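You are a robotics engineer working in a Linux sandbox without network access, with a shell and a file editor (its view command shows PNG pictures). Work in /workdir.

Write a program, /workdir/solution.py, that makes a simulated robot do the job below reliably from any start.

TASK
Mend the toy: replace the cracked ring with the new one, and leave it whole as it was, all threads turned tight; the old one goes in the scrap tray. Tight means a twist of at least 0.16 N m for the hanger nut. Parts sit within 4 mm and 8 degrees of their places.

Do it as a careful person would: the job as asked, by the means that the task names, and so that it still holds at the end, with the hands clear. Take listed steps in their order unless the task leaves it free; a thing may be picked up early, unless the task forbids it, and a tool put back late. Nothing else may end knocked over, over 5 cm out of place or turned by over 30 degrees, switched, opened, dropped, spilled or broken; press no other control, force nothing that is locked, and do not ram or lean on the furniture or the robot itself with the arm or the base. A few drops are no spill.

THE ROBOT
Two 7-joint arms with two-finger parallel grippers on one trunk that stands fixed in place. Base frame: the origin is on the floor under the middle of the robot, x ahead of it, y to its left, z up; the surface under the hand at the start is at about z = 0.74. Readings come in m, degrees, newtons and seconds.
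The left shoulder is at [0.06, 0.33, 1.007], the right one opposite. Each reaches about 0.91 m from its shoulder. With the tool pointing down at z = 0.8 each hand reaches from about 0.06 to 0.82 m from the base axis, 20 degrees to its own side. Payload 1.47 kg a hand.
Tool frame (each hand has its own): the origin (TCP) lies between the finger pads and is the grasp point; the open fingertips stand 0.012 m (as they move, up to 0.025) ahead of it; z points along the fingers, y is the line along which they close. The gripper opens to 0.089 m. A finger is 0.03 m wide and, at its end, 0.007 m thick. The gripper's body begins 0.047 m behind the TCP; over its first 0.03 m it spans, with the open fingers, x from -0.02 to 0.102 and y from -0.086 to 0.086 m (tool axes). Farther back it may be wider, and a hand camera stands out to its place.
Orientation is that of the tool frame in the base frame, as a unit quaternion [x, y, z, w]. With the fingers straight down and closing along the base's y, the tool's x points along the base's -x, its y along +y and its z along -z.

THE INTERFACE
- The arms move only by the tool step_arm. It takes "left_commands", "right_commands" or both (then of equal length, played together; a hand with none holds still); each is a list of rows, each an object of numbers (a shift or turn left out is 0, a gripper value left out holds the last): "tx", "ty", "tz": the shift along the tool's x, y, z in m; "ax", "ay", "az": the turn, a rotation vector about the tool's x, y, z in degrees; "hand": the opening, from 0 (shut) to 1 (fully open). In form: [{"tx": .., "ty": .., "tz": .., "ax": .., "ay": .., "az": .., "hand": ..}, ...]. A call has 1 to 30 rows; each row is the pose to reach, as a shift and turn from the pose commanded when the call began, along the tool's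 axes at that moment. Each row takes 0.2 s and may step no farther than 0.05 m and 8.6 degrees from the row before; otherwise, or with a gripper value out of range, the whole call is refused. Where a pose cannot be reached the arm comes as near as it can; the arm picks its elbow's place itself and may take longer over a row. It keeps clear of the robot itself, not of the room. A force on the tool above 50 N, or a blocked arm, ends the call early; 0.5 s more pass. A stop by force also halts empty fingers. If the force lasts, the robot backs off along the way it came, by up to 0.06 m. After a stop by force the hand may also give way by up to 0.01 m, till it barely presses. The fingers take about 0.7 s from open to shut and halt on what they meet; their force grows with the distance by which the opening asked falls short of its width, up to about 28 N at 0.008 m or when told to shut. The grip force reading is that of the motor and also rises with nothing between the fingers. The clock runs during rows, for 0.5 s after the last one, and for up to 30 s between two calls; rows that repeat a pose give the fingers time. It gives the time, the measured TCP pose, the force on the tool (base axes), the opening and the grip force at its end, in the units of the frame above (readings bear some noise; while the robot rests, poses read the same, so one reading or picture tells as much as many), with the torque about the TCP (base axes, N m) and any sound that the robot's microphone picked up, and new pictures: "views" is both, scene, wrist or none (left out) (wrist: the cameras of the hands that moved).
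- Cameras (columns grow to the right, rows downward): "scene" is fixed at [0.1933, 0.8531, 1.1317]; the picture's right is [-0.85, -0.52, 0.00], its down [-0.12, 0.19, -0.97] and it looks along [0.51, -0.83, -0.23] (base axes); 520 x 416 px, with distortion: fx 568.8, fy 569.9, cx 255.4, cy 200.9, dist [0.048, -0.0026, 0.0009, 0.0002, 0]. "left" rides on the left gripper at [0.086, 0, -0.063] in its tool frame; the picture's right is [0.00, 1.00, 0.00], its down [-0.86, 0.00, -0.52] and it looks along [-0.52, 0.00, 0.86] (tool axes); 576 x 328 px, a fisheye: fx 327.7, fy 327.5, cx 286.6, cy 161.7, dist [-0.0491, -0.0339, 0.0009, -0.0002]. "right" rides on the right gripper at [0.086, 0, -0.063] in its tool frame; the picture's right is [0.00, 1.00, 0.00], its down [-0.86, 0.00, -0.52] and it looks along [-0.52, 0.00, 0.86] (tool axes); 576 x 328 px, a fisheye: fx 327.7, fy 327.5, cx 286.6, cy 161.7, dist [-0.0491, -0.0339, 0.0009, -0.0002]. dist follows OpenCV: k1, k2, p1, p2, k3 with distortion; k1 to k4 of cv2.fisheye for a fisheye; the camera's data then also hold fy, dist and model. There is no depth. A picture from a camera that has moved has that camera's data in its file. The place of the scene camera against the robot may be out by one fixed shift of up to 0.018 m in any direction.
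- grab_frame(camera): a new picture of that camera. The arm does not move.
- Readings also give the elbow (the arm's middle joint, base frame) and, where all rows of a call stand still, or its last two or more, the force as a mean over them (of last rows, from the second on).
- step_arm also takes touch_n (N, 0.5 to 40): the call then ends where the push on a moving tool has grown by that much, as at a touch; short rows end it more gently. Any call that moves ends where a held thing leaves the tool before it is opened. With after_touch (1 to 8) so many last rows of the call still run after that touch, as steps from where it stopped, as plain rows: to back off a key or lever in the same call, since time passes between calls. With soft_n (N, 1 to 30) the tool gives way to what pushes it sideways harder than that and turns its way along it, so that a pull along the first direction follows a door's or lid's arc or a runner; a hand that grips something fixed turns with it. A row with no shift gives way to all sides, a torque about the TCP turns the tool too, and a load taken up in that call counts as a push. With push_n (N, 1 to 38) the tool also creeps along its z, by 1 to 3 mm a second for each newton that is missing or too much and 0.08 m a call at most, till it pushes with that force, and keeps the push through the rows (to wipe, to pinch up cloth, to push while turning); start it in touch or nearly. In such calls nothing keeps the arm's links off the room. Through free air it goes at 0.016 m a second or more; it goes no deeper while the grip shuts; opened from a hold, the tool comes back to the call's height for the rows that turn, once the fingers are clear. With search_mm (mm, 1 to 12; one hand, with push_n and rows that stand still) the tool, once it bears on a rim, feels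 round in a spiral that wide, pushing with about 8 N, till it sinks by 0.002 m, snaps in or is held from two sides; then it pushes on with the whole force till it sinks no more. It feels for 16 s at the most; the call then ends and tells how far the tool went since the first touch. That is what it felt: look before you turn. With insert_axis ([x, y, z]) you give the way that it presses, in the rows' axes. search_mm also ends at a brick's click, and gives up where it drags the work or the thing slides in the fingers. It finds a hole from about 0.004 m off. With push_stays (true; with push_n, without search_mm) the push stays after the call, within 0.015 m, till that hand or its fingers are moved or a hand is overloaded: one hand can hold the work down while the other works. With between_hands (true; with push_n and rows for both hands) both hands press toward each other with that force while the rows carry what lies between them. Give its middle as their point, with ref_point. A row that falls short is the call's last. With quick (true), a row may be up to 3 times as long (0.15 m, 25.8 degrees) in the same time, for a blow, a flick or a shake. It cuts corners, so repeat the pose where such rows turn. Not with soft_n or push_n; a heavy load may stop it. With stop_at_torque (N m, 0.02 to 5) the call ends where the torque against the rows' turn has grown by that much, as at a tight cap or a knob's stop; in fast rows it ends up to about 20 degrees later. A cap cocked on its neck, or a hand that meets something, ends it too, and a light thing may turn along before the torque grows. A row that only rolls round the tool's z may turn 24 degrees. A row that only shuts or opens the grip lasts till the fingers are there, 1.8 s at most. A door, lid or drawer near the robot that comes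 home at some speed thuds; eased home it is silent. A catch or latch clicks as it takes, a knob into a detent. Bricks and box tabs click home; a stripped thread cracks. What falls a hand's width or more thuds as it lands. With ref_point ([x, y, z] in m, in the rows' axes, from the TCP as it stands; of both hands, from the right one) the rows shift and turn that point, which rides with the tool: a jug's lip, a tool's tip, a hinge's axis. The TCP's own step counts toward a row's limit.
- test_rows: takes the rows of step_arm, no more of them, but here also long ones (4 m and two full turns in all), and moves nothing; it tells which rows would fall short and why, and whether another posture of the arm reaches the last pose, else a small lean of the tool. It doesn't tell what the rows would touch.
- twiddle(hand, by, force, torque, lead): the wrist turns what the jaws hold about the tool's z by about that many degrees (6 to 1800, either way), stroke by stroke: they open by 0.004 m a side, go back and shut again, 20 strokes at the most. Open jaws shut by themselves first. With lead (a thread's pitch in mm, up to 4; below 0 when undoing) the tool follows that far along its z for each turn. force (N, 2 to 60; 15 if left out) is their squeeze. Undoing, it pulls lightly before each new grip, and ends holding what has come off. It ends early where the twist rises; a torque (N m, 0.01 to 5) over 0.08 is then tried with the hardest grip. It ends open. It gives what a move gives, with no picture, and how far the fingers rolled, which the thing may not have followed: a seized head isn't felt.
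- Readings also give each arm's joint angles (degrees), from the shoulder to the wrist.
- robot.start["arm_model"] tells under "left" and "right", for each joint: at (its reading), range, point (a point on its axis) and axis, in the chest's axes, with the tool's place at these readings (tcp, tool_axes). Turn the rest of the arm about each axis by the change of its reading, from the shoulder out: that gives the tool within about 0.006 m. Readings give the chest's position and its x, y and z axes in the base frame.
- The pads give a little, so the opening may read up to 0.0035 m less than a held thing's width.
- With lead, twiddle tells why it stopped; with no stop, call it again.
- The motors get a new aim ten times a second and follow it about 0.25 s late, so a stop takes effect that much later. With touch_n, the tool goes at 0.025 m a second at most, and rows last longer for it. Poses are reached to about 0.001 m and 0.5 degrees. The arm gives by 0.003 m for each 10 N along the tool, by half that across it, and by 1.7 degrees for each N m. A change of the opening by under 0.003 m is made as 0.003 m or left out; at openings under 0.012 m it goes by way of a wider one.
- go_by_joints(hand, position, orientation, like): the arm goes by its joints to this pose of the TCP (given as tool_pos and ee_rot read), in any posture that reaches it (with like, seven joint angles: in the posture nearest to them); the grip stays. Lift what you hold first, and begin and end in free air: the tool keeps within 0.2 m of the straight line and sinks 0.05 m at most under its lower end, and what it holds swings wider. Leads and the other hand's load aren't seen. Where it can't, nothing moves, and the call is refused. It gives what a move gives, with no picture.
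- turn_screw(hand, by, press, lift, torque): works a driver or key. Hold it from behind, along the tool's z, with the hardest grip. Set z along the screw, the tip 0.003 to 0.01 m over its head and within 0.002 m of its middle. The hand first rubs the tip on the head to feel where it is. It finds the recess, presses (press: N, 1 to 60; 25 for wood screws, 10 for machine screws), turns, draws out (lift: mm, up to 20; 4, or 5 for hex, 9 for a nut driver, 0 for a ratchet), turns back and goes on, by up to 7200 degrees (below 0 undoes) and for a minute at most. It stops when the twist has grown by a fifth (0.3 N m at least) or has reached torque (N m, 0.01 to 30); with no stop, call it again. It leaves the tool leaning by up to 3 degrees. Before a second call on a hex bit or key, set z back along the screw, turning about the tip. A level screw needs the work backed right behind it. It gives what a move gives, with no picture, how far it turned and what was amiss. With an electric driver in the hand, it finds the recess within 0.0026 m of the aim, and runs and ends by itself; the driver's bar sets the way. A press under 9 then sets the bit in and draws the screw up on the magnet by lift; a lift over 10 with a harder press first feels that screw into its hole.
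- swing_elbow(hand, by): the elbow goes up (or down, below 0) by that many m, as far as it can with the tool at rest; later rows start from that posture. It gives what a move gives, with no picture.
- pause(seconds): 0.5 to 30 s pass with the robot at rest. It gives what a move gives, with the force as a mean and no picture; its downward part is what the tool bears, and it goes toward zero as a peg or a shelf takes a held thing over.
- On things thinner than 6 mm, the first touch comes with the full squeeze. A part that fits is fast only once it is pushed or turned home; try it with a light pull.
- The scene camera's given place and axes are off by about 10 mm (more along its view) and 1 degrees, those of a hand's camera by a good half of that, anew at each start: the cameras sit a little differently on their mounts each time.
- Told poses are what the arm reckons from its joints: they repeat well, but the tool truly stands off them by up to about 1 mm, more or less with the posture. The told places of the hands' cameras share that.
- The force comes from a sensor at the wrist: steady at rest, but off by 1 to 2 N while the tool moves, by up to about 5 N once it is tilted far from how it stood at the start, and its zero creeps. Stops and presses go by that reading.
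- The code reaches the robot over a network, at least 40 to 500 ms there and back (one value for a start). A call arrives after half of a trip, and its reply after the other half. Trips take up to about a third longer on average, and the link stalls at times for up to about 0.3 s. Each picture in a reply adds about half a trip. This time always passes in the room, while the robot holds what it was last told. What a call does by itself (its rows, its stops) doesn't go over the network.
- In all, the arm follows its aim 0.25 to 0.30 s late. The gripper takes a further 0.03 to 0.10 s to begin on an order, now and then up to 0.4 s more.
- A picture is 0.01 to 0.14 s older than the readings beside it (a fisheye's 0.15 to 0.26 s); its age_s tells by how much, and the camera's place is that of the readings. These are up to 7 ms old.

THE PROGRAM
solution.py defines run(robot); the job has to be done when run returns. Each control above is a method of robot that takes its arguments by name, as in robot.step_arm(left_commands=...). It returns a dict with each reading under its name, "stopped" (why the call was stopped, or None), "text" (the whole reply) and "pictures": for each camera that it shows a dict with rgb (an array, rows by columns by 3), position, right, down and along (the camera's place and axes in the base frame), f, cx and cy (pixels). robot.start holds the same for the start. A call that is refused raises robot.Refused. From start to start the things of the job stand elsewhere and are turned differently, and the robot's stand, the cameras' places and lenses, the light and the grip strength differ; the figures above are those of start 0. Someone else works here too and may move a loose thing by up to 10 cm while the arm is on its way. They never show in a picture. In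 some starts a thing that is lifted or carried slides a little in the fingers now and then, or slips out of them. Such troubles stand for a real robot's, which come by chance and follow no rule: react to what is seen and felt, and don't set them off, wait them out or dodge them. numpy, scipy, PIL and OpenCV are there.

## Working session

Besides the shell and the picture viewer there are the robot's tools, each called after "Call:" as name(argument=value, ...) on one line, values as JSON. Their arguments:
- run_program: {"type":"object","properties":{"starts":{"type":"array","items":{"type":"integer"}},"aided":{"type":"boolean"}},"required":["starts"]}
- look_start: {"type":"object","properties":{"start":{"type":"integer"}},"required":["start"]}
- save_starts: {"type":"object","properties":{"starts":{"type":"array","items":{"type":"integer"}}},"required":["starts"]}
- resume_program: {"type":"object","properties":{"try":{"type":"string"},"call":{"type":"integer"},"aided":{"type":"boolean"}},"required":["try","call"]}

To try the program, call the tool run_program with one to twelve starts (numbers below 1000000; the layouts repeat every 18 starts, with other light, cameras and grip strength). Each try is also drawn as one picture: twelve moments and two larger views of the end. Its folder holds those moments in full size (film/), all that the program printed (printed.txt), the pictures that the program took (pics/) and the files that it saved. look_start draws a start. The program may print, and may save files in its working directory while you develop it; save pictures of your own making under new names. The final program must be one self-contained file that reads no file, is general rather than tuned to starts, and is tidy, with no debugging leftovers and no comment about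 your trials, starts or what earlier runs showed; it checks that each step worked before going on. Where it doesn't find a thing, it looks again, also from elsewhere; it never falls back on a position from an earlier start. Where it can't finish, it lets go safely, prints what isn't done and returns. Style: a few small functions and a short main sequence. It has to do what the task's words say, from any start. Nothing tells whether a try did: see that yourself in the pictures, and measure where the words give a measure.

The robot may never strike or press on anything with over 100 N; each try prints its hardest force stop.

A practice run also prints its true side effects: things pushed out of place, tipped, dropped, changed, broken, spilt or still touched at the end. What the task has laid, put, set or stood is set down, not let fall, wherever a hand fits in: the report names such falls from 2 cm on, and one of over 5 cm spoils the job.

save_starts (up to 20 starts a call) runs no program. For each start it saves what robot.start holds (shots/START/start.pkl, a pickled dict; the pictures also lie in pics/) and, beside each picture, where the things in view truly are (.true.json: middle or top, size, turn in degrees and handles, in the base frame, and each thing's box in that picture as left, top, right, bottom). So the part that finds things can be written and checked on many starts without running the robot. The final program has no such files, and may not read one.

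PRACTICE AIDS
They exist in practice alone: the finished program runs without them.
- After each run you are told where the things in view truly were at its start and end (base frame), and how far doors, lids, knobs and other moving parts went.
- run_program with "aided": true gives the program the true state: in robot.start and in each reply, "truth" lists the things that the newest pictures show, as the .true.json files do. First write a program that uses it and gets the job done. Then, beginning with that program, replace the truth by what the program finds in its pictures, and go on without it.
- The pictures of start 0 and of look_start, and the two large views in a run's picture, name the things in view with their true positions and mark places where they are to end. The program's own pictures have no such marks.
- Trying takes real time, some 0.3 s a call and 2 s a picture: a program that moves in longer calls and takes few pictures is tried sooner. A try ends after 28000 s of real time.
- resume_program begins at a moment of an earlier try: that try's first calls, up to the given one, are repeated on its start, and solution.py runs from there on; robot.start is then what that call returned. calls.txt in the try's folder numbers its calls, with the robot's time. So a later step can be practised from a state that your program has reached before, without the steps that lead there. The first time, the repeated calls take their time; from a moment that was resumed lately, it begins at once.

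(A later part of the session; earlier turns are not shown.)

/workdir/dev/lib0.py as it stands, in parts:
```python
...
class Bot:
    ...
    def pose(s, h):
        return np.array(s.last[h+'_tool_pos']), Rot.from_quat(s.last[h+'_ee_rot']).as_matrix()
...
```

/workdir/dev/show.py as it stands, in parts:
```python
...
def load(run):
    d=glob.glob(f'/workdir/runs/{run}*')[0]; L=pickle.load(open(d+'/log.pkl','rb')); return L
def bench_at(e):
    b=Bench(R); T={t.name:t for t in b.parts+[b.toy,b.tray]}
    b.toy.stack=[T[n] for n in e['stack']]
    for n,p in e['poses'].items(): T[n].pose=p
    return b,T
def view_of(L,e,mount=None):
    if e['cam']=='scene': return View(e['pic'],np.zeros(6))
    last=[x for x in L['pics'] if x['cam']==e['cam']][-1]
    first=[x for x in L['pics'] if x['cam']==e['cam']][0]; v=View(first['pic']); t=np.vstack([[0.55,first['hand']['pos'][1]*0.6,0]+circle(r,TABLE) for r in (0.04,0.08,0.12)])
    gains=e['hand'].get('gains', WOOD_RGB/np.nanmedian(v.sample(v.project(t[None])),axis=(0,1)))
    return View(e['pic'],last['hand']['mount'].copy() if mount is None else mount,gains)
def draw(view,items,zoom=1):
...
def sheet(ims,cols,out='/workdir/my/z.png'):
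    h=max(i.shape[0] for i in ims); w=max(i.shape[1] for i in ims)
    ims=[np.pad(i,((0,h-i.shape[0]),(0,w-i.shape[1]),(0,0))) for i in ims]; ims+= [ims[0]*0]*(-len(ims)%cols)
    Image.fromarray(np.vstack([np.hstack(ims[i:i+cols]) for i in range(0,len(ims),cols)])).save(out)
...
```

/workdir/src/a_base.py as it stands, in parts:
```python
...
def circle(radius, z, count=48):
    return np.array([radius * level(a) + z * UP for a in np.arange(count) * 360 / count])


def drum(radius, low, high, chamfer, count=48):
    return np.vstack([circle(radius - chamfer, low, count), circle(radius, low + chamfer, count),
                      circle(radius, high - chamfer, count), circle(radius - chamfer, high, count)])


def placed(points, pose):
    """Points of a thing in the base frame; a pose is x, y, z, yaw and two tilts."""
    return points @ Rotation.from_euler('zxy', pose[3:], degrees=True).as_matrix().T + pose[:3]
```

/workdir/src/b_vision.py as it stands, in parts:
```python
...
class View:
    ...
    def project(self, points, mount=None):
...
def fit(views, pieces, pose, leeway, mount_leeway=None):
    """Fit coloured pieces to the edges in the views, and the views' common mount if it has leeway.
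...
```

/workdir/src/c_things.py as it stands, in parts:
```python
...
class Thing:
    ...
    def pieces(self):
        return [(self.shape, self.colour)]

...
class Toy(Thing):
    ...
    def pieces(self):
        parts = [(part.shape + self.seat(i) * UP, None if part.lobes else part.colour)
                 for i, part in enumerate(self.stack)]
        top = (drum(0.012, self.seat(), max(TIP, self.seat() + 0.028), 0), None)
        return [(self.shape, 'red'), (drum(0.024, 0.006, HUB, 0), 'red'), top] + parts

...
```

View /workdir/my/z.png

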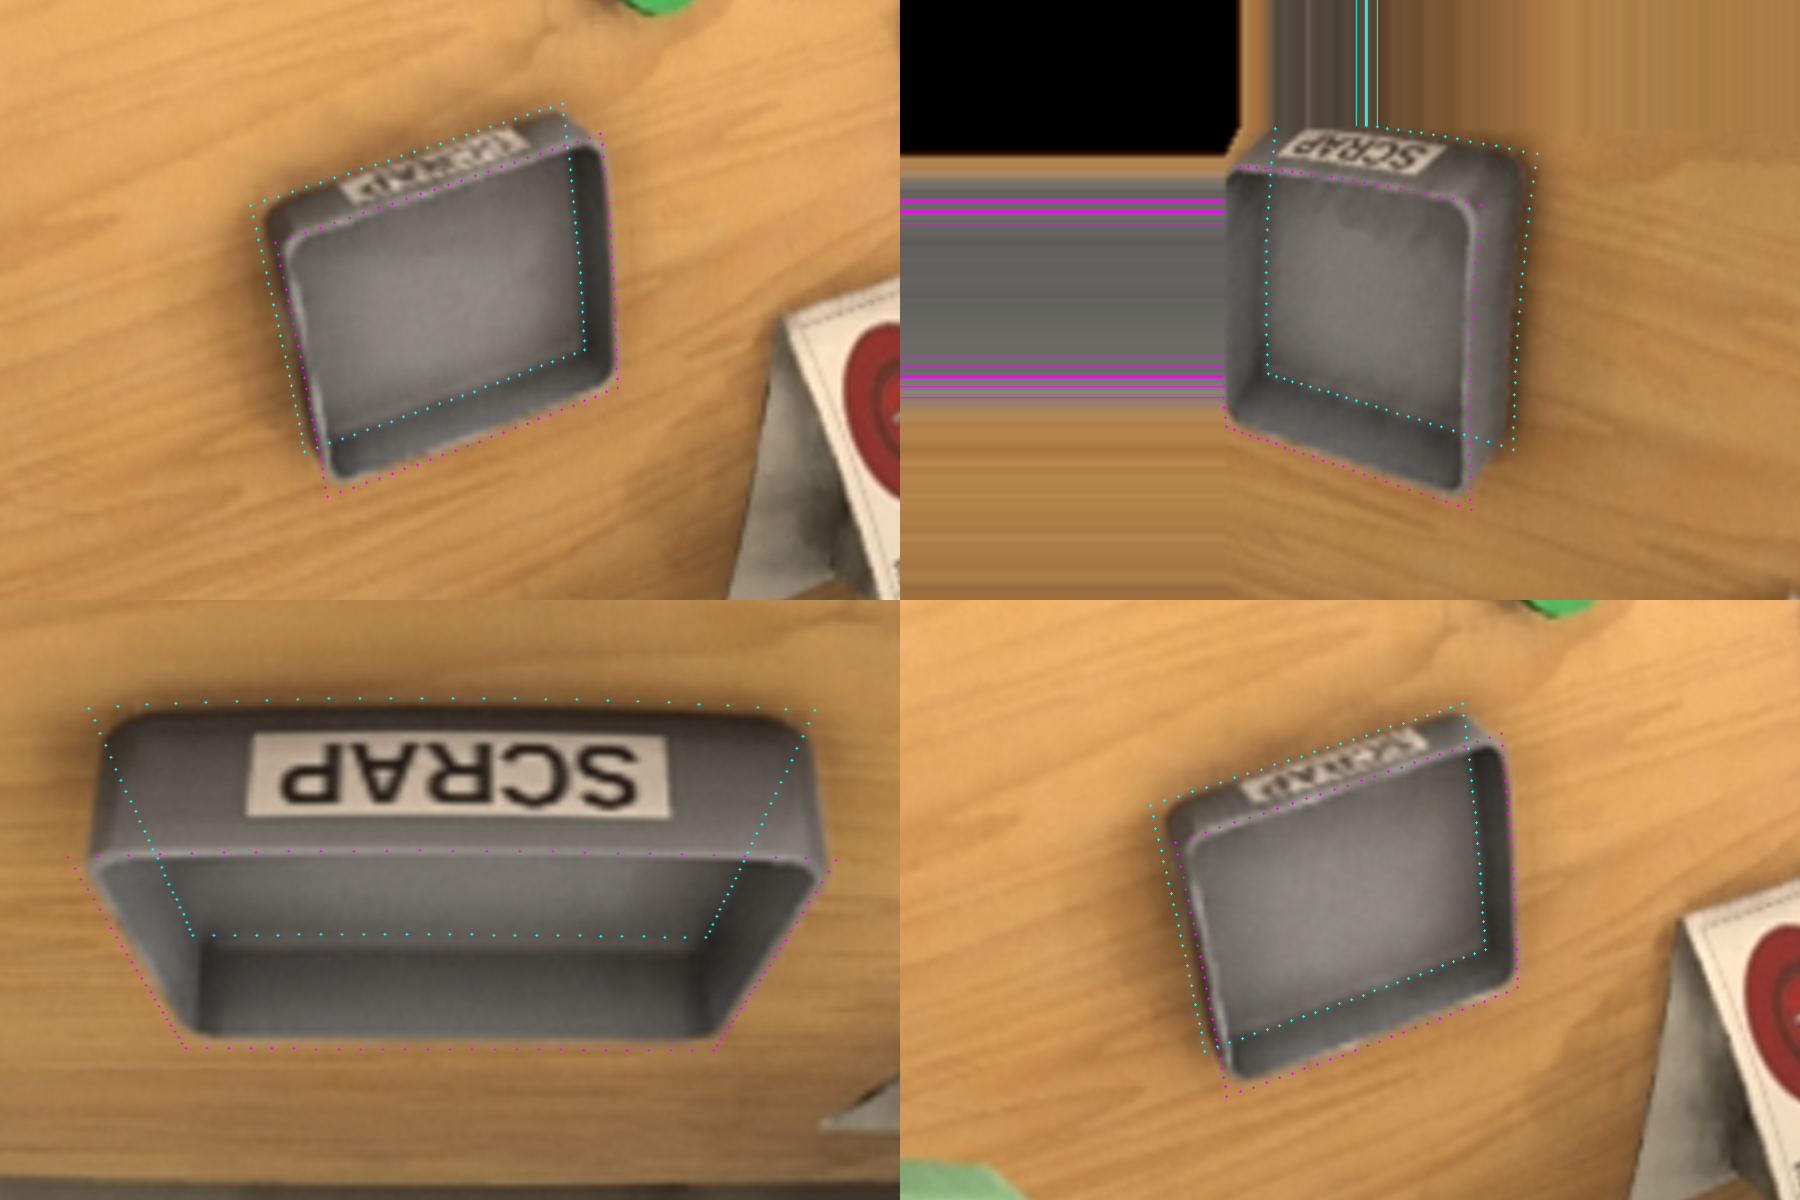

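```bash
cd /workdir/dev; cat > shp.py <<'E'
from show import *
np.set_printoptions(precision=4,suppress=True,linewidth=200)
def support(views,pieces,pose,leeway):
    return fit(views,pieces,pose,leeway)
def tray(a,b,r,h): return [(np.vstack([drum(r,0,h,0,16)+[x,y,0] for x in (r-a,a-r) for y in (r-b,b-r)]),'grey')]
if __name__=='__main__':
    L=load('013'); E={e['n']:e for e in L['pics']}
    vs=[view_of(L,E[n]) for n in (9,173,180)]
    P=np.array([0.625,-0.1,0.74,90,0,0])
    for d in (0.001,0.0015,0.002):
      for r in (0.008,0.011):
        for h in (0.029,0.030):
            out=[fit([v],tray(0.065-d,0.055-d,r,h),P,[.02,.02,0,6,0,0]) for v in vs]
            print(d,r,h,[(np.round((p[:2]-P[:2])*1000,1).tolist(),round(q,2)) for p,q in out])
E
python3 shp.py
```

```text
0.001 0.008 0.029 [([-0.5, 4.1], np.float64(0.46)), ([0.7, 0.8], np.float64(0.45)), ([-0.4, 4.1], np.float64(0.47))]
0.001 0.008 0.03 [([-0.7, 4.0], np.float64(0.4)), ([1.6, 1.1], np.float64(0.35)), ([-0.6, 4.0], np.float64(0.39))]
0.001 0.011 0.029 [([-0.7, 3.7], np.float64(0.47)), ([0.8, 1.1], np.float64(0.43)), ([-0.4, 3.6], np.float64(0.48))]
0.001 0.011 0.03 [([-1.1, 3.3], np.float64(0.42)), ([1.4, 1.8], np.float64(0.36)), ([-1.0, 2.6], np.float64(0.44))]
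0.0015 0.008 0.029 [([-0.4, 3.6], np.float64(0.53)), ([0.4, 1.0], np.float64(0.49)), ([-0.7, 3.8], np.float64(0.55))]
0.0015 0.008 0.03 [([-1.0, 3.4], np.float64(0.49)), ([0.7, 1.2], np.float64(0.37)), ([-0.9, 3.4], np.float64(0.5))]
0.0015 0.011 0.029 [([-0.7, 3.3], np.float64(0.56)), ([0.2, 1.1], np.float64(0.5)), ([-0.6, 3.3], np.float64(0.57))]
0.0015 0.011 0.03 [([-1.2, 3.1], np.float64(0.5)), ([-0.3, 0.6], np.float64(0.38)), ([-1.0, 3.2], np.float64(0.51))]
0.002 0.008 0.029 [([-0.4, 3.4], np.float64(0.62)), ([-0.0, 1.4], np.float64(0.54)), ([-0.5, 3.6], np.float64(0.63))]
0.002 0.008 0.03 [([-0.9, 3.2], np.float64(0.56)), ([0.1, 1.4], np.float64(0.4)), ([-1.2, 3.3], np.float64(0.58))]
0.002 0.011 0.029 [([-0.6, 3.3], np.float64(0.63)), ([-0.2, 0.8], np.float64(0.56)), ([-0.6, 3.6], np.float64(0.62))]
0.002 0.011 0.03 [([-1.1, 3.0], np.float64(0.59)), ([-0.4, 0.4], np.float64(0.43)), ([-1.1, 3.1], np.float64(0.58))]
```

```bash
cd /workdir/dev; cat > t9.py <<'E'
from shp import *
L=load('013'); E={e['n']:e for e in L['pics']}
vs=[view_of(L,E[n]) for n in (9,173,180)]
P=np.array([0.625,-0.1,0.74,90,0,0])
for da,db,h in ((2,2,29),(2.5,2,29),(2.5,2.5,29),(3,2.5,29),(3,3,29),(2,2,28),(2.5,1.5,28),(3,2,28),(3,2,27)):
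    out=[fit([v],tray(0.065-da/1e3,0.055-db/1e3,0.010,h/1e3),P,[.02,.02,0,6,0,0]) for v in vs]
    print(da,db,h,[(np.round((p[:2]-P[:2])*1000,1).tolist(),round(float(q),2)) for p,q in out])
ims=[]
pc=tray(0.0625,0.053,0.010,0.029)
for v in vs[:2]:
    p,q=fit([v],pc,P,[.02,.02,0,6,0,0]); c=v.project(p[:3]+[0,0,0.015]); ims.append(cv2.getRectSubPix(draw(v,[(pc,p)],4),(900,600),tuple(map(float,c*4))))
sheet(ims,2)
E
python3 t9.py
```

```text
2 2 29 [([-0.5, 3.4], 0.62), ([-0.2, 1.4], 0.55), ([-0.5, 3.6], 0.62)]
2.5 2 29 [([-0.5, 3.4], 0.67), ([-0.1, 1.2], 0.56), ([-0.6, 3.7], 0.69)]
2.5 2.5 29 [([-0.4, 3.3], 0.67), ([-0.6, 1.2], 0.6), ([-0.5, 3.7], 0.69)]
3 2.5 29 [([-0.4, 3.4], 0.7), ([-0.7, 1.4], 0.58), ([-0.5, 3.7], 0.71)]
3 3 29 [([-0.2, 3.3], 0.69), ([-1.1, 1.3], 0.62), ([-0.2, 3.7], 0.69)]
2 2 28 [([0.1, 3.7], 0.64), ([0.3, 1.7], 0.65), ([-0.0, 4.0], 0.67)]
2.5 1.5 28 [([-0.0, 3.7], 0.69), ([0.4, 2.0], 0.63), ([-0.1, 4.1], 0.72)]
3 2 28 [([-0.1, 3.6], 0.73), ([-0.0, 2.4], 0.61), ([-0.0, 4.0], 0.73)]
3 2 27 [([0.6, 3.9], 0.72), ([4.7, 2.6], 0.4), ([0.7, 4.2], 0.7)]
```

View /workdir/my/z.png

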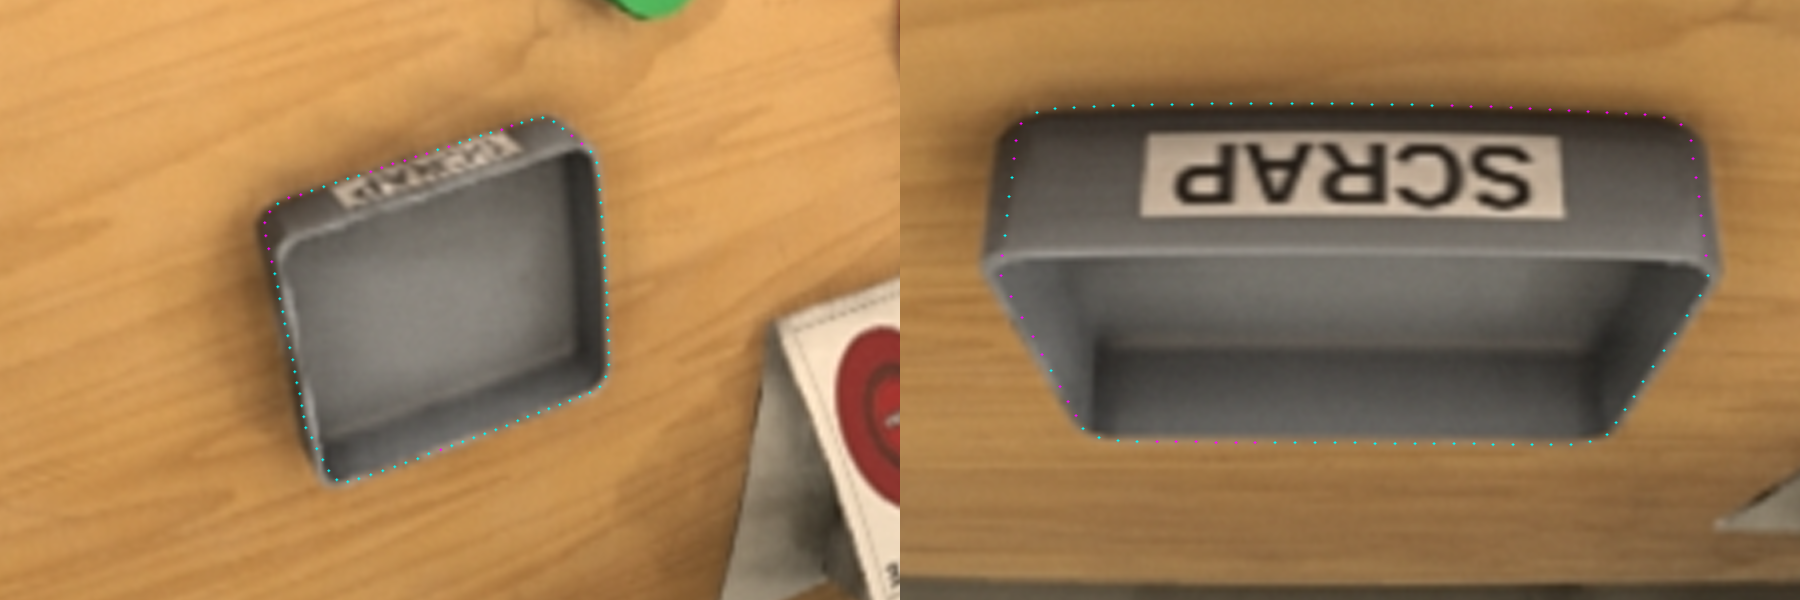

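```bash
cd /workdir/dev; cat > t10.py <<'E'
from shp import *
L=load('013'); E={e['n']:e for e in L['pics']}; ims=[]
for n,P,z in ((69,None,3),(61,None,3),(26,[0.585,0.2232,0.906,0,0,0],6),(179,[0.5118,0.3981,0.74,0,0,0],10),(12,[0.585,0.2232,0.906,0,0,0],4),(22,[0.585,0.2232,0.906,0,0,0],4)):
    e=E[n]; b,T=bench_at(e); v=view_of(L,e); nut=b.nut
    P=nut.pose if P is None else np.array(P)
    print(n,P,e['truth'].get('hanger nut'))
    c=v.project(P[:3]+[0,0,0.02]); ims.append(cv2.getRectSubPix(draw(v,[(nut.pieces(),P)],z),(600,600),tuple(map(float,c*z))))
sheet(ims,3)
E
python3 t10.py
```

```text
69 [ 0.5889  0.2287  0.9431 -0.0009  0.      0.    ] {'name': 'hanger nut', 'centre': [0.589, 0.229, 0.966], 'size': [0.044, 0.044, 0.046], 'yaw': -105.0, 'tilt': 1, 'foot_top_z': [0.942, 0.989]}
61 [0.5881 0.2284 0.906  0.     0.     0.    ] {'name': 'hanger nut', 'centre': [0.588, 0.228, 0.929], 'size': [0.044, 0.044, 0.046], 'yaw': -107.0, 'tilt': 0, 'foot_top_z': [0.906, 0.953]}
26 [0.585  0.2232 0.906  0.     0.     0.    ] {'name': 'hanger nut', 'centre': [0.585, 0.223, 0.93], 'size': [0.044, 0.044, 0.046], 'yaw': -107.0, 'tilt': 0, 'foot_top_z': [0.906, 0.953]}
179 [0.5118 0.3981 0.74   0.     0.     0.    ] {'name': 'hanger nut', 'centre': [0.512, 0.398, 0.763], 'size': [0.044, 0.044, 0.046], 'yaw': -111.0, 'tilt': 0, 'foot_top_z': [0.74, 0.786]}
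12 [0.585  0.2232 0.906  0.     0.     0.    ] {'name': 'hanger nut', 'centre': [0.585, 0.223, 0.93], 'size': [0.044, 0.044, 0.046], 'yaw': -107.0, 'tilt': 0, 'foot_top_z': [0.906, 0.953]}
22 [0.585  0.2232 0.906  0.     0.     0.    ] {'name': 'hanger nut', 'centre': [0.585, 0.223, 0.93], 'size': [0.044, 0.044, 0.046], 'yaw': -107.0, 'tilt': 0, 'foot_top_z': [0.906, 0.953]}
```

View /workdir/my/z.png

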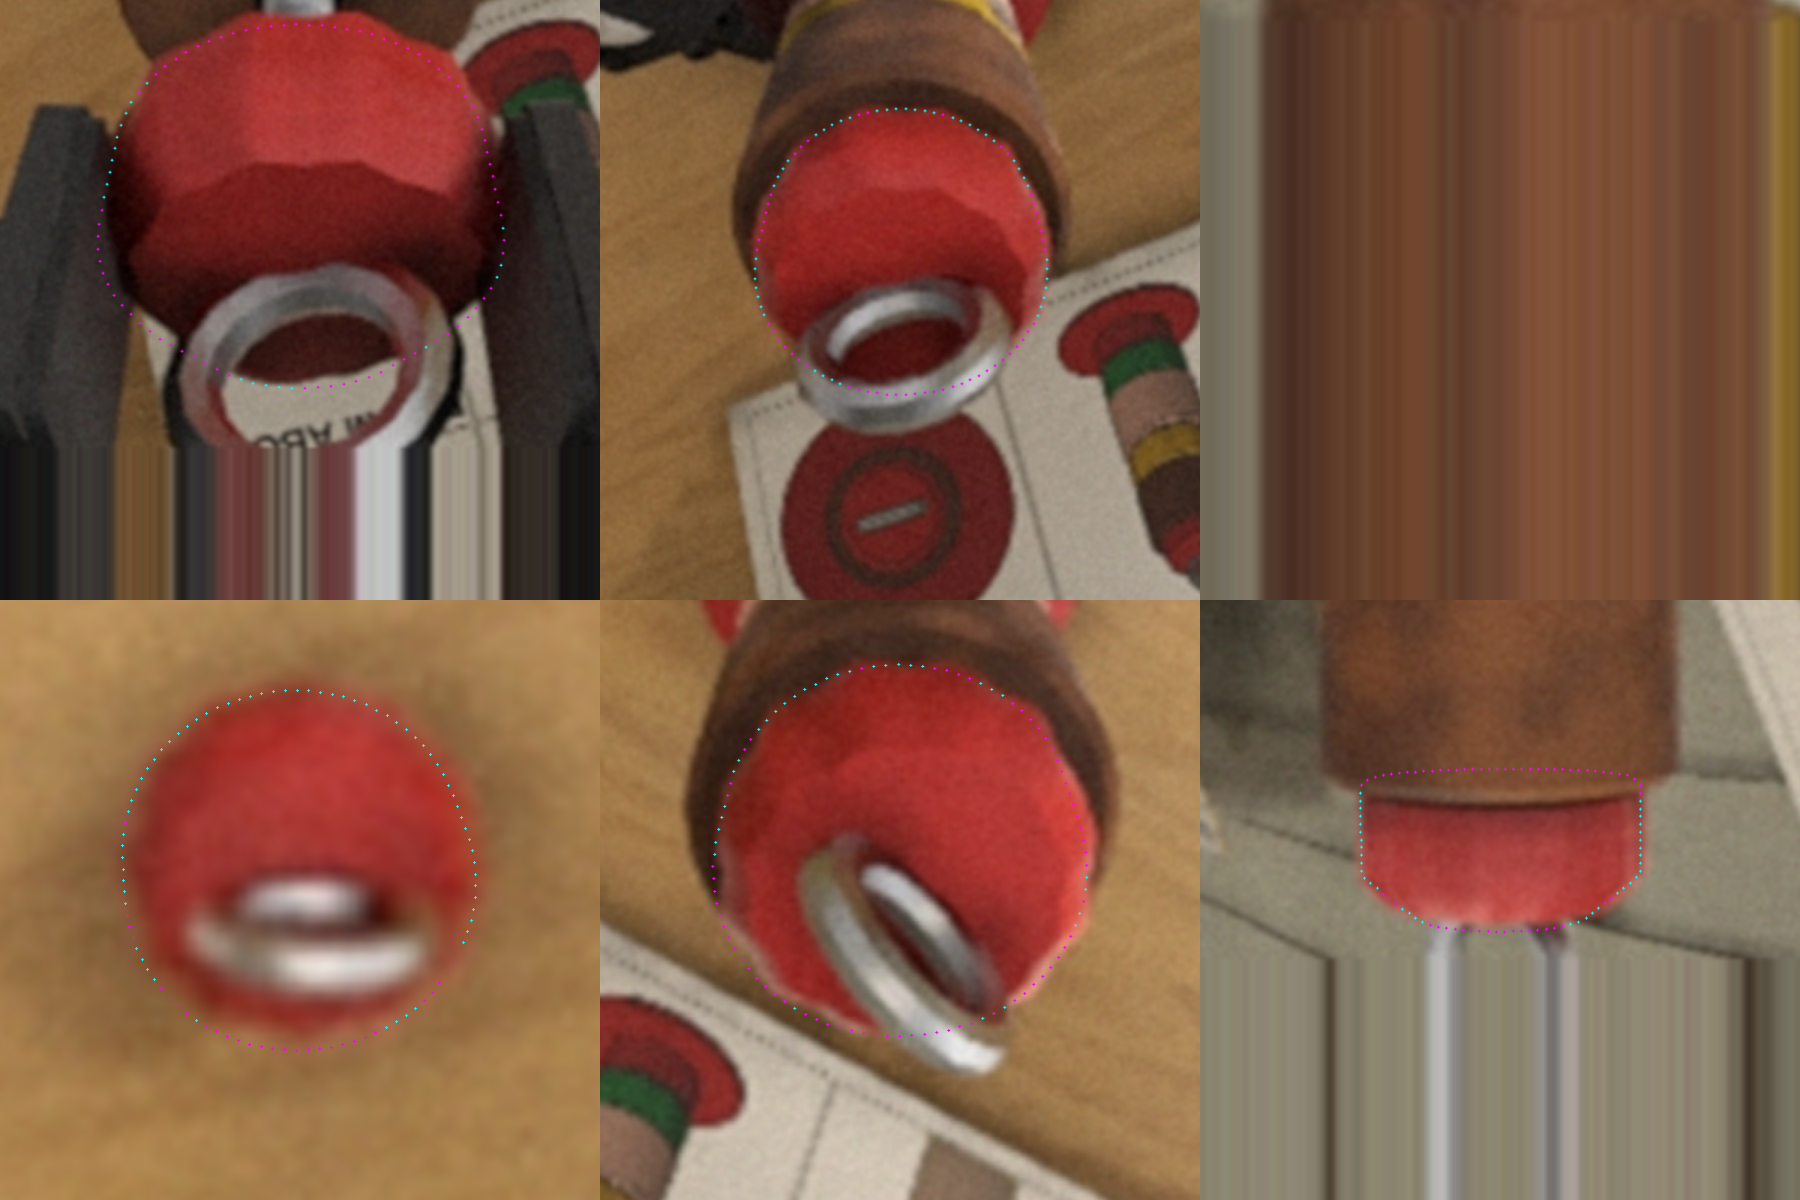

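```bash
cd /workdir/dev; cat > t11.py <<'E'
from shp import *
L=load('013'); E={e['n']:e for e in L['pics']}; ims=[]
e=E[69]; b,T=bench_at(e); v=view_of(L,e); P=b.nut.pose.copy(); P[2]=0.9425
for H in (0.018,0.019,0.020,0.021,0.022):
  for name,sh in (('round',drum(0.0216,0,H,0)),('12',drum(0.022,0,H,0,12))):
    pc=[(sh,'red')]; out=[]
    p,q=max((fit([v],pc,P+[0,0,0,t,0,0],[.005,.005,.005,8*(name=='12'),4,4]) for t in (0,10,20)),key=lambda r:r[1])
    o=[]
    for n in (12,14,16,22):
        p2,q2=max((fit([view_of(L,E[n])],pc,np.array([0.585,0.2232,0.906,t,0,0]),[.005,.005,0,8*(name=='12'),0,0]) for t in (0,10,20)),key=lambda r:r[1]); o.append((np.round((p2-[0.585,0.2232,0,0,0,0])[:2]*1e3,1).tolist(),round(float(q2),2)))
    print(H,name,np.round((p-P)[:3]*1e3,1),np.round(p[3:],1),round(q,2),o)
E
python3 t11.py
```

```text
0.018 round [ 0.1 -1.5 -2.1] [10.  -8.2  3.8] 0.45 [([-1.1, 0.3], 0.41), ([0.3, -0.2], 0.4), ([0.4, 0.7], 0.38), ([-1.8, 3.5], 0.46)]
0.018 12 [ 0.7 -1.2 -2.6] [13.8 -6.1  1.5] 0.53 [([-1.0, 0.2], 0.44), ([0.4, -0.3], 0.44), ([1.0, 0.9], 0.45), ([-2.3, 3.3], 0.46)]
0.019 round [ 0.9 -2.1 -3.7] [-0. -8.  4.] 0.45 [([-1.3, 0.0], 0.36), ([0.3, -0.2], 0.39), ([0.4, 0.6], 0.37), ([0.3, 0.5], 0.44)]
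0.019 12 [ 1.1 -1.8 -3.8] [14.6 -6.   2.7] 0.52 [([-1.2, 0.1], 0.42), ([0.3, -0.3], 0.43), ([0.5, 0.7], 0.46), ([0.5, 0.2], 0.46)]
0.02 round [ 1.5 -2.5 -5.1] [20.  -7.3  4.5] 0.43 [([-0.9, 0.3], 0.33), ([0.1, -0.3], 0.36), ([0.3, 0.7], 0.36), ([2.8, -3.0], 0.37)]
0.02 12 [ 1.6 -2.2 -5.1] [13.7 -5.4  3.5] 0.48 [([-2.4, -0.7], 0.39), ([0.4, -0.4], 0.43), ([0.5, 0.6], 0.44), ([2.8, -3.1], 0.41)]
0.021 round [ 1.9 -2.8 -6.3] [-0.  -6.2  5.4] 0.42 [([-0.8, 0.2], 0.31), ([0.1, -0.4], 0.33), ([0.4, 0.7], 0.36), ([5.5, -6.4], 0.34)]
0.021 12 [-1.7  1.2 -1.6] [16.5  2.1  9. ] 0.42 [([-3.1, -1.0], 0.39), ([0.2, -0.4], 0.4), ([0.7, 0.6], 0.35), ([5.4, -6.3], 0.35)]
0.022 round [ 3.4 -3.4 -8.5] [-0.  -5.2  3.8] 0.38 [([-0.9, 0.5], 0.31), ([0.2, -0.2], 0.33), ([0.4, 0.8], 0.34), ([6.2, -11.7], 0.37)]
0.022 12 [-1.2  0.8 -2.9] [16.6  3.1  9.4] 0.41 [([-4.9, -2.1], 0.27), ([0.2, -0.4], 0.39), ([0.5, 0.7], 0.42), ([6.6, -11.4], 0.38)]
```

```bash
cd /workdir/dev; cat > t12.py <<'E'
from shp import *
L=load('013'); E={e['n']:e for e in L['pics']}; ims=[]
for n,P,z in ((69,[0.5889,0.2287,0.9425,-105,0,0],4),(61,[0.5881,0.2284,0.906,-107,0,0],5),(22,[0.585,0.2232,0.906,-107,0,0],7),(20,[0.585,0.2232,0.906,-107,0,0],7)):
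    e=E[n]; v=view_of(L,e); P=np.array(P)
    im=cv2.resize(v.picture['rgb'],None,fx=z,fy=z,interpolation=cv2.INTER_CUBIC)
    for R,h,col in ((0.022,0,(0,255,255)),(0.022,0.014,(0,255,0)),(0.019,0.020,(255,255,255))):
        q=v.project(placed(circle(R,h,12),P)); cv2.polylines(im,[np.round((q*z+(z-1)/2)*16).astype(np.int32)],True,col,1,cv2.LINE_AA,4)
    c=v.project(P[:3]+[0,0,0.012]); ims.append(cv2.getRectSubPix(im,(700,600),tuple(map(float,c*z))))
sheet(ims,2)
E
python3 t12.py
```

```text
(no output)
```

View /workdir/my/z.png

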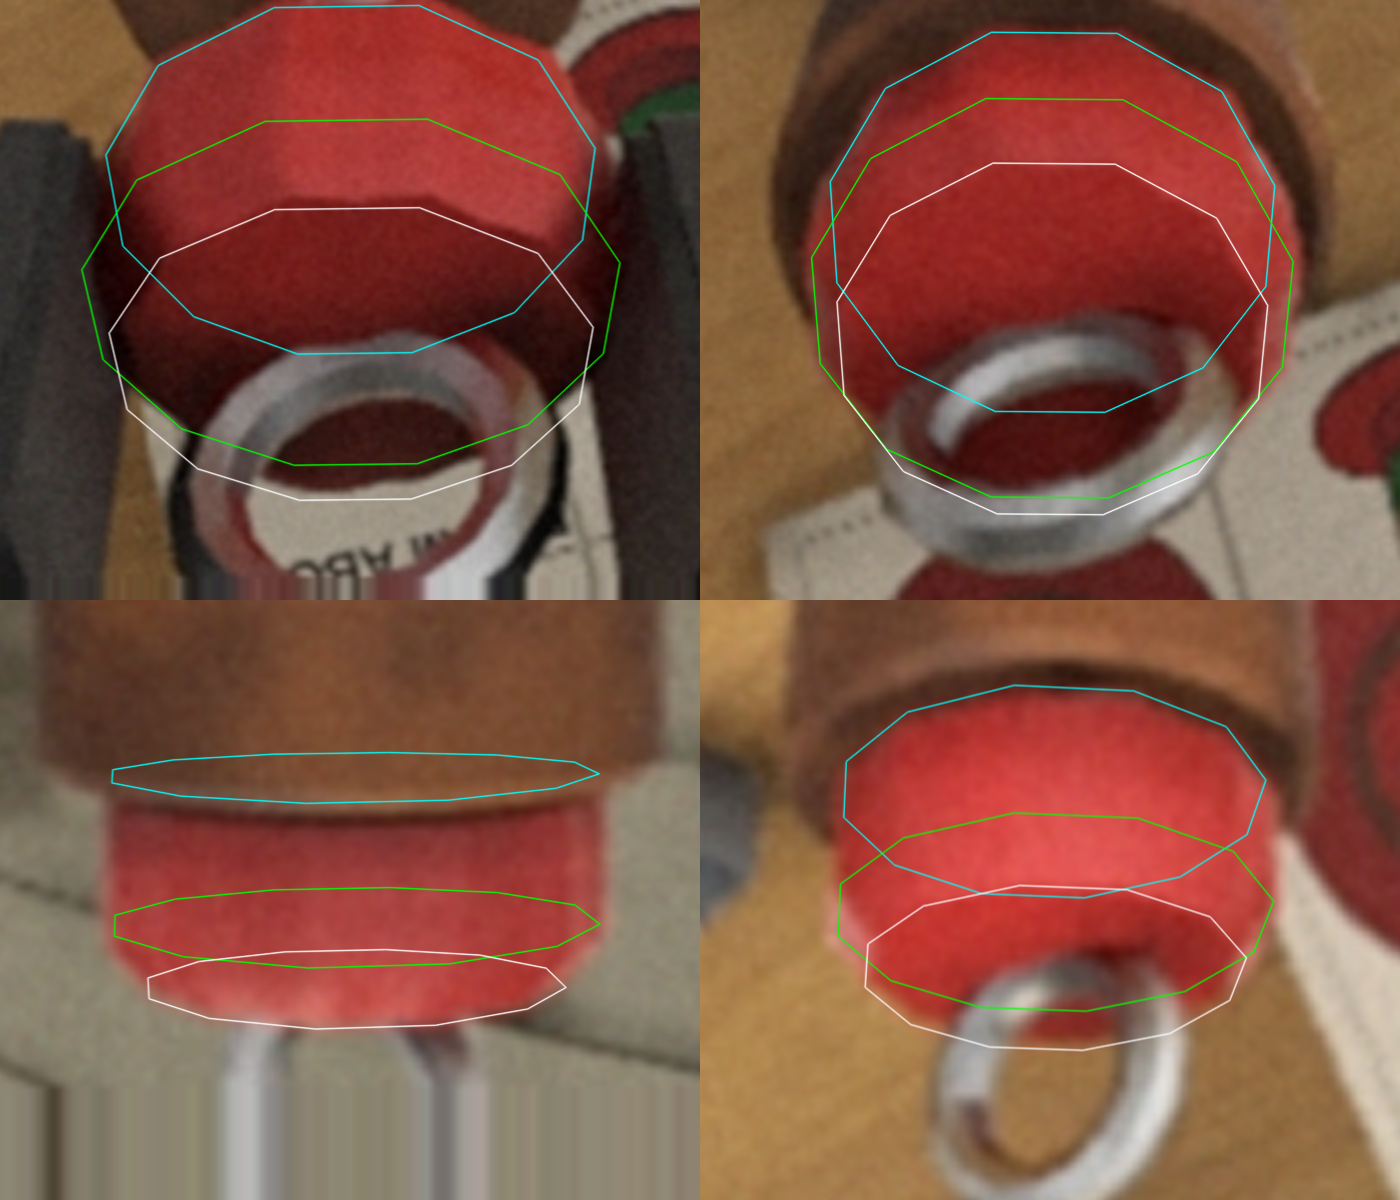

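```bash
cd /workdir/dev; cat > t11.py <<'E'
from shp import *
L=load('013'); E={e['n']:e for e in L['pics']}; ims=[]
e=E[69]; b,T=bench_at(e); v=view_of(L,e); P=np.array([0.5889,0.2287,0.9425,-105,0,0])
for R,h,r,H in ((22.7,15.5,18.5,19.5),(22.7,15,18,19),(22.7,16,18.5,20),(22.7,16,19.5,19),(22.5,15,18.5,19),(22.7,14,18.5,19),(23,15,18.5,19)):
    sh=np.vstack([circle(R,0,12),circle(R,h,12),circle(r,H,12)])/1e3
    pc=[(sh,'red')]; out=[]
    p,q=fit([v],pc,P,[.005,.005,.005,4,4,4])
    o=[]
    for n in (12,14,16,20,22):
        p2,q2=fit([view_of(L,E[n])],pc,np.array([0.585,0.2232,0.906,-107,0,0]),[.005,.005,0,0,0,0]); o.append((np.round((p2-[0.585,0.2232,0,0,0,0])[:2]*1e3,1).tolist(),round(float(q2),2)))
    print(R,h,r,H,np.round((p-P)[:3]*1e3,1),np.round(p[3:],1),round(q,2),o)
E
python3 t11.py
```

```text
22.7 15.5 18.5 19.5 [ 1.6 -0.2 -2.5] [-106.4   -0.5    0.5] 0.57 [([-0.3, 0.7], 0.57), ([-0.2, 0.4], 0.54), ([-0.2, 0.3], 0.54), ([1.0, -1.4], 0.63), ([-0.1, 0.2], 0.46)]
22.7 15 18 19 [ 1.6 -0.3 -2. ] [-106.    -0.9   -1.1] 0.52 [([-0.2, 0.7], 0.54), ([-0.2, 0.4], 0.55), ([-0.2, 0.3], 0.58), ([1.1, -1.5], 0.71), ([-1.5, 2.5], 0.39)]
22.7 16 18.5 20 [ 1.8 -0.5 -3.1] [-107.6   -0.5    0.5] 0.58 [([-0.4, 0.6], 0.55), ([-0.3, 0.4], 0.53), ([-0.3, 0.3], 0.52), ([1.0, -1.4], 0.57), ([0.9, -1.2], 0.51)]
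22.7 16 19.5 19 [ 1.9 -0.5 -2.9] [-108.6   -0.7   -0.4] 0.55 [([-0.4, 0.6], 0.55), ([-0.3, 0.4], 0.54), ([-0.3, 0.2], 0.52), ([1.0, -1.4], 0.61), ([-0.4, 0.8], 0.42)]
22.5 15 18.5 19 [ 1.  -0.1 -1.4] [-106.3   -1.9   -0.4] 0.57 [([-0.4, 0.6], 0.55), ([-0.0, 0.1], 0.55), ([0.0, 0.4], 0.6), ([0.9, -1.2], 0.7), ([-1.2, 2.0], 0.45)]
22.7 14 18.5 19 [ 1.1 -0.2 -1.2] [-106.3   -2.6    0.2] 0.62 [([-0.3, 0.7], 0.56), ([-0.2, 0.3], 0.6), ([-0.1, 0.3], 0.66), ([1.0, -1.5], 0.67), ([-1.3, 2.0], 0.42)]
23 15 18.5 19 [ 2.7 -1.  -3. ] [-106.1   -1.9   -1.9] 0.52 [([0.0, 0.8], 0.55), ([-0.5, 0.7], 0.55), ([-0.6, 0.1], 0.52), ([1.2, -1.8], 0.66), ([-0.9, 1.8], 0.35)]
```

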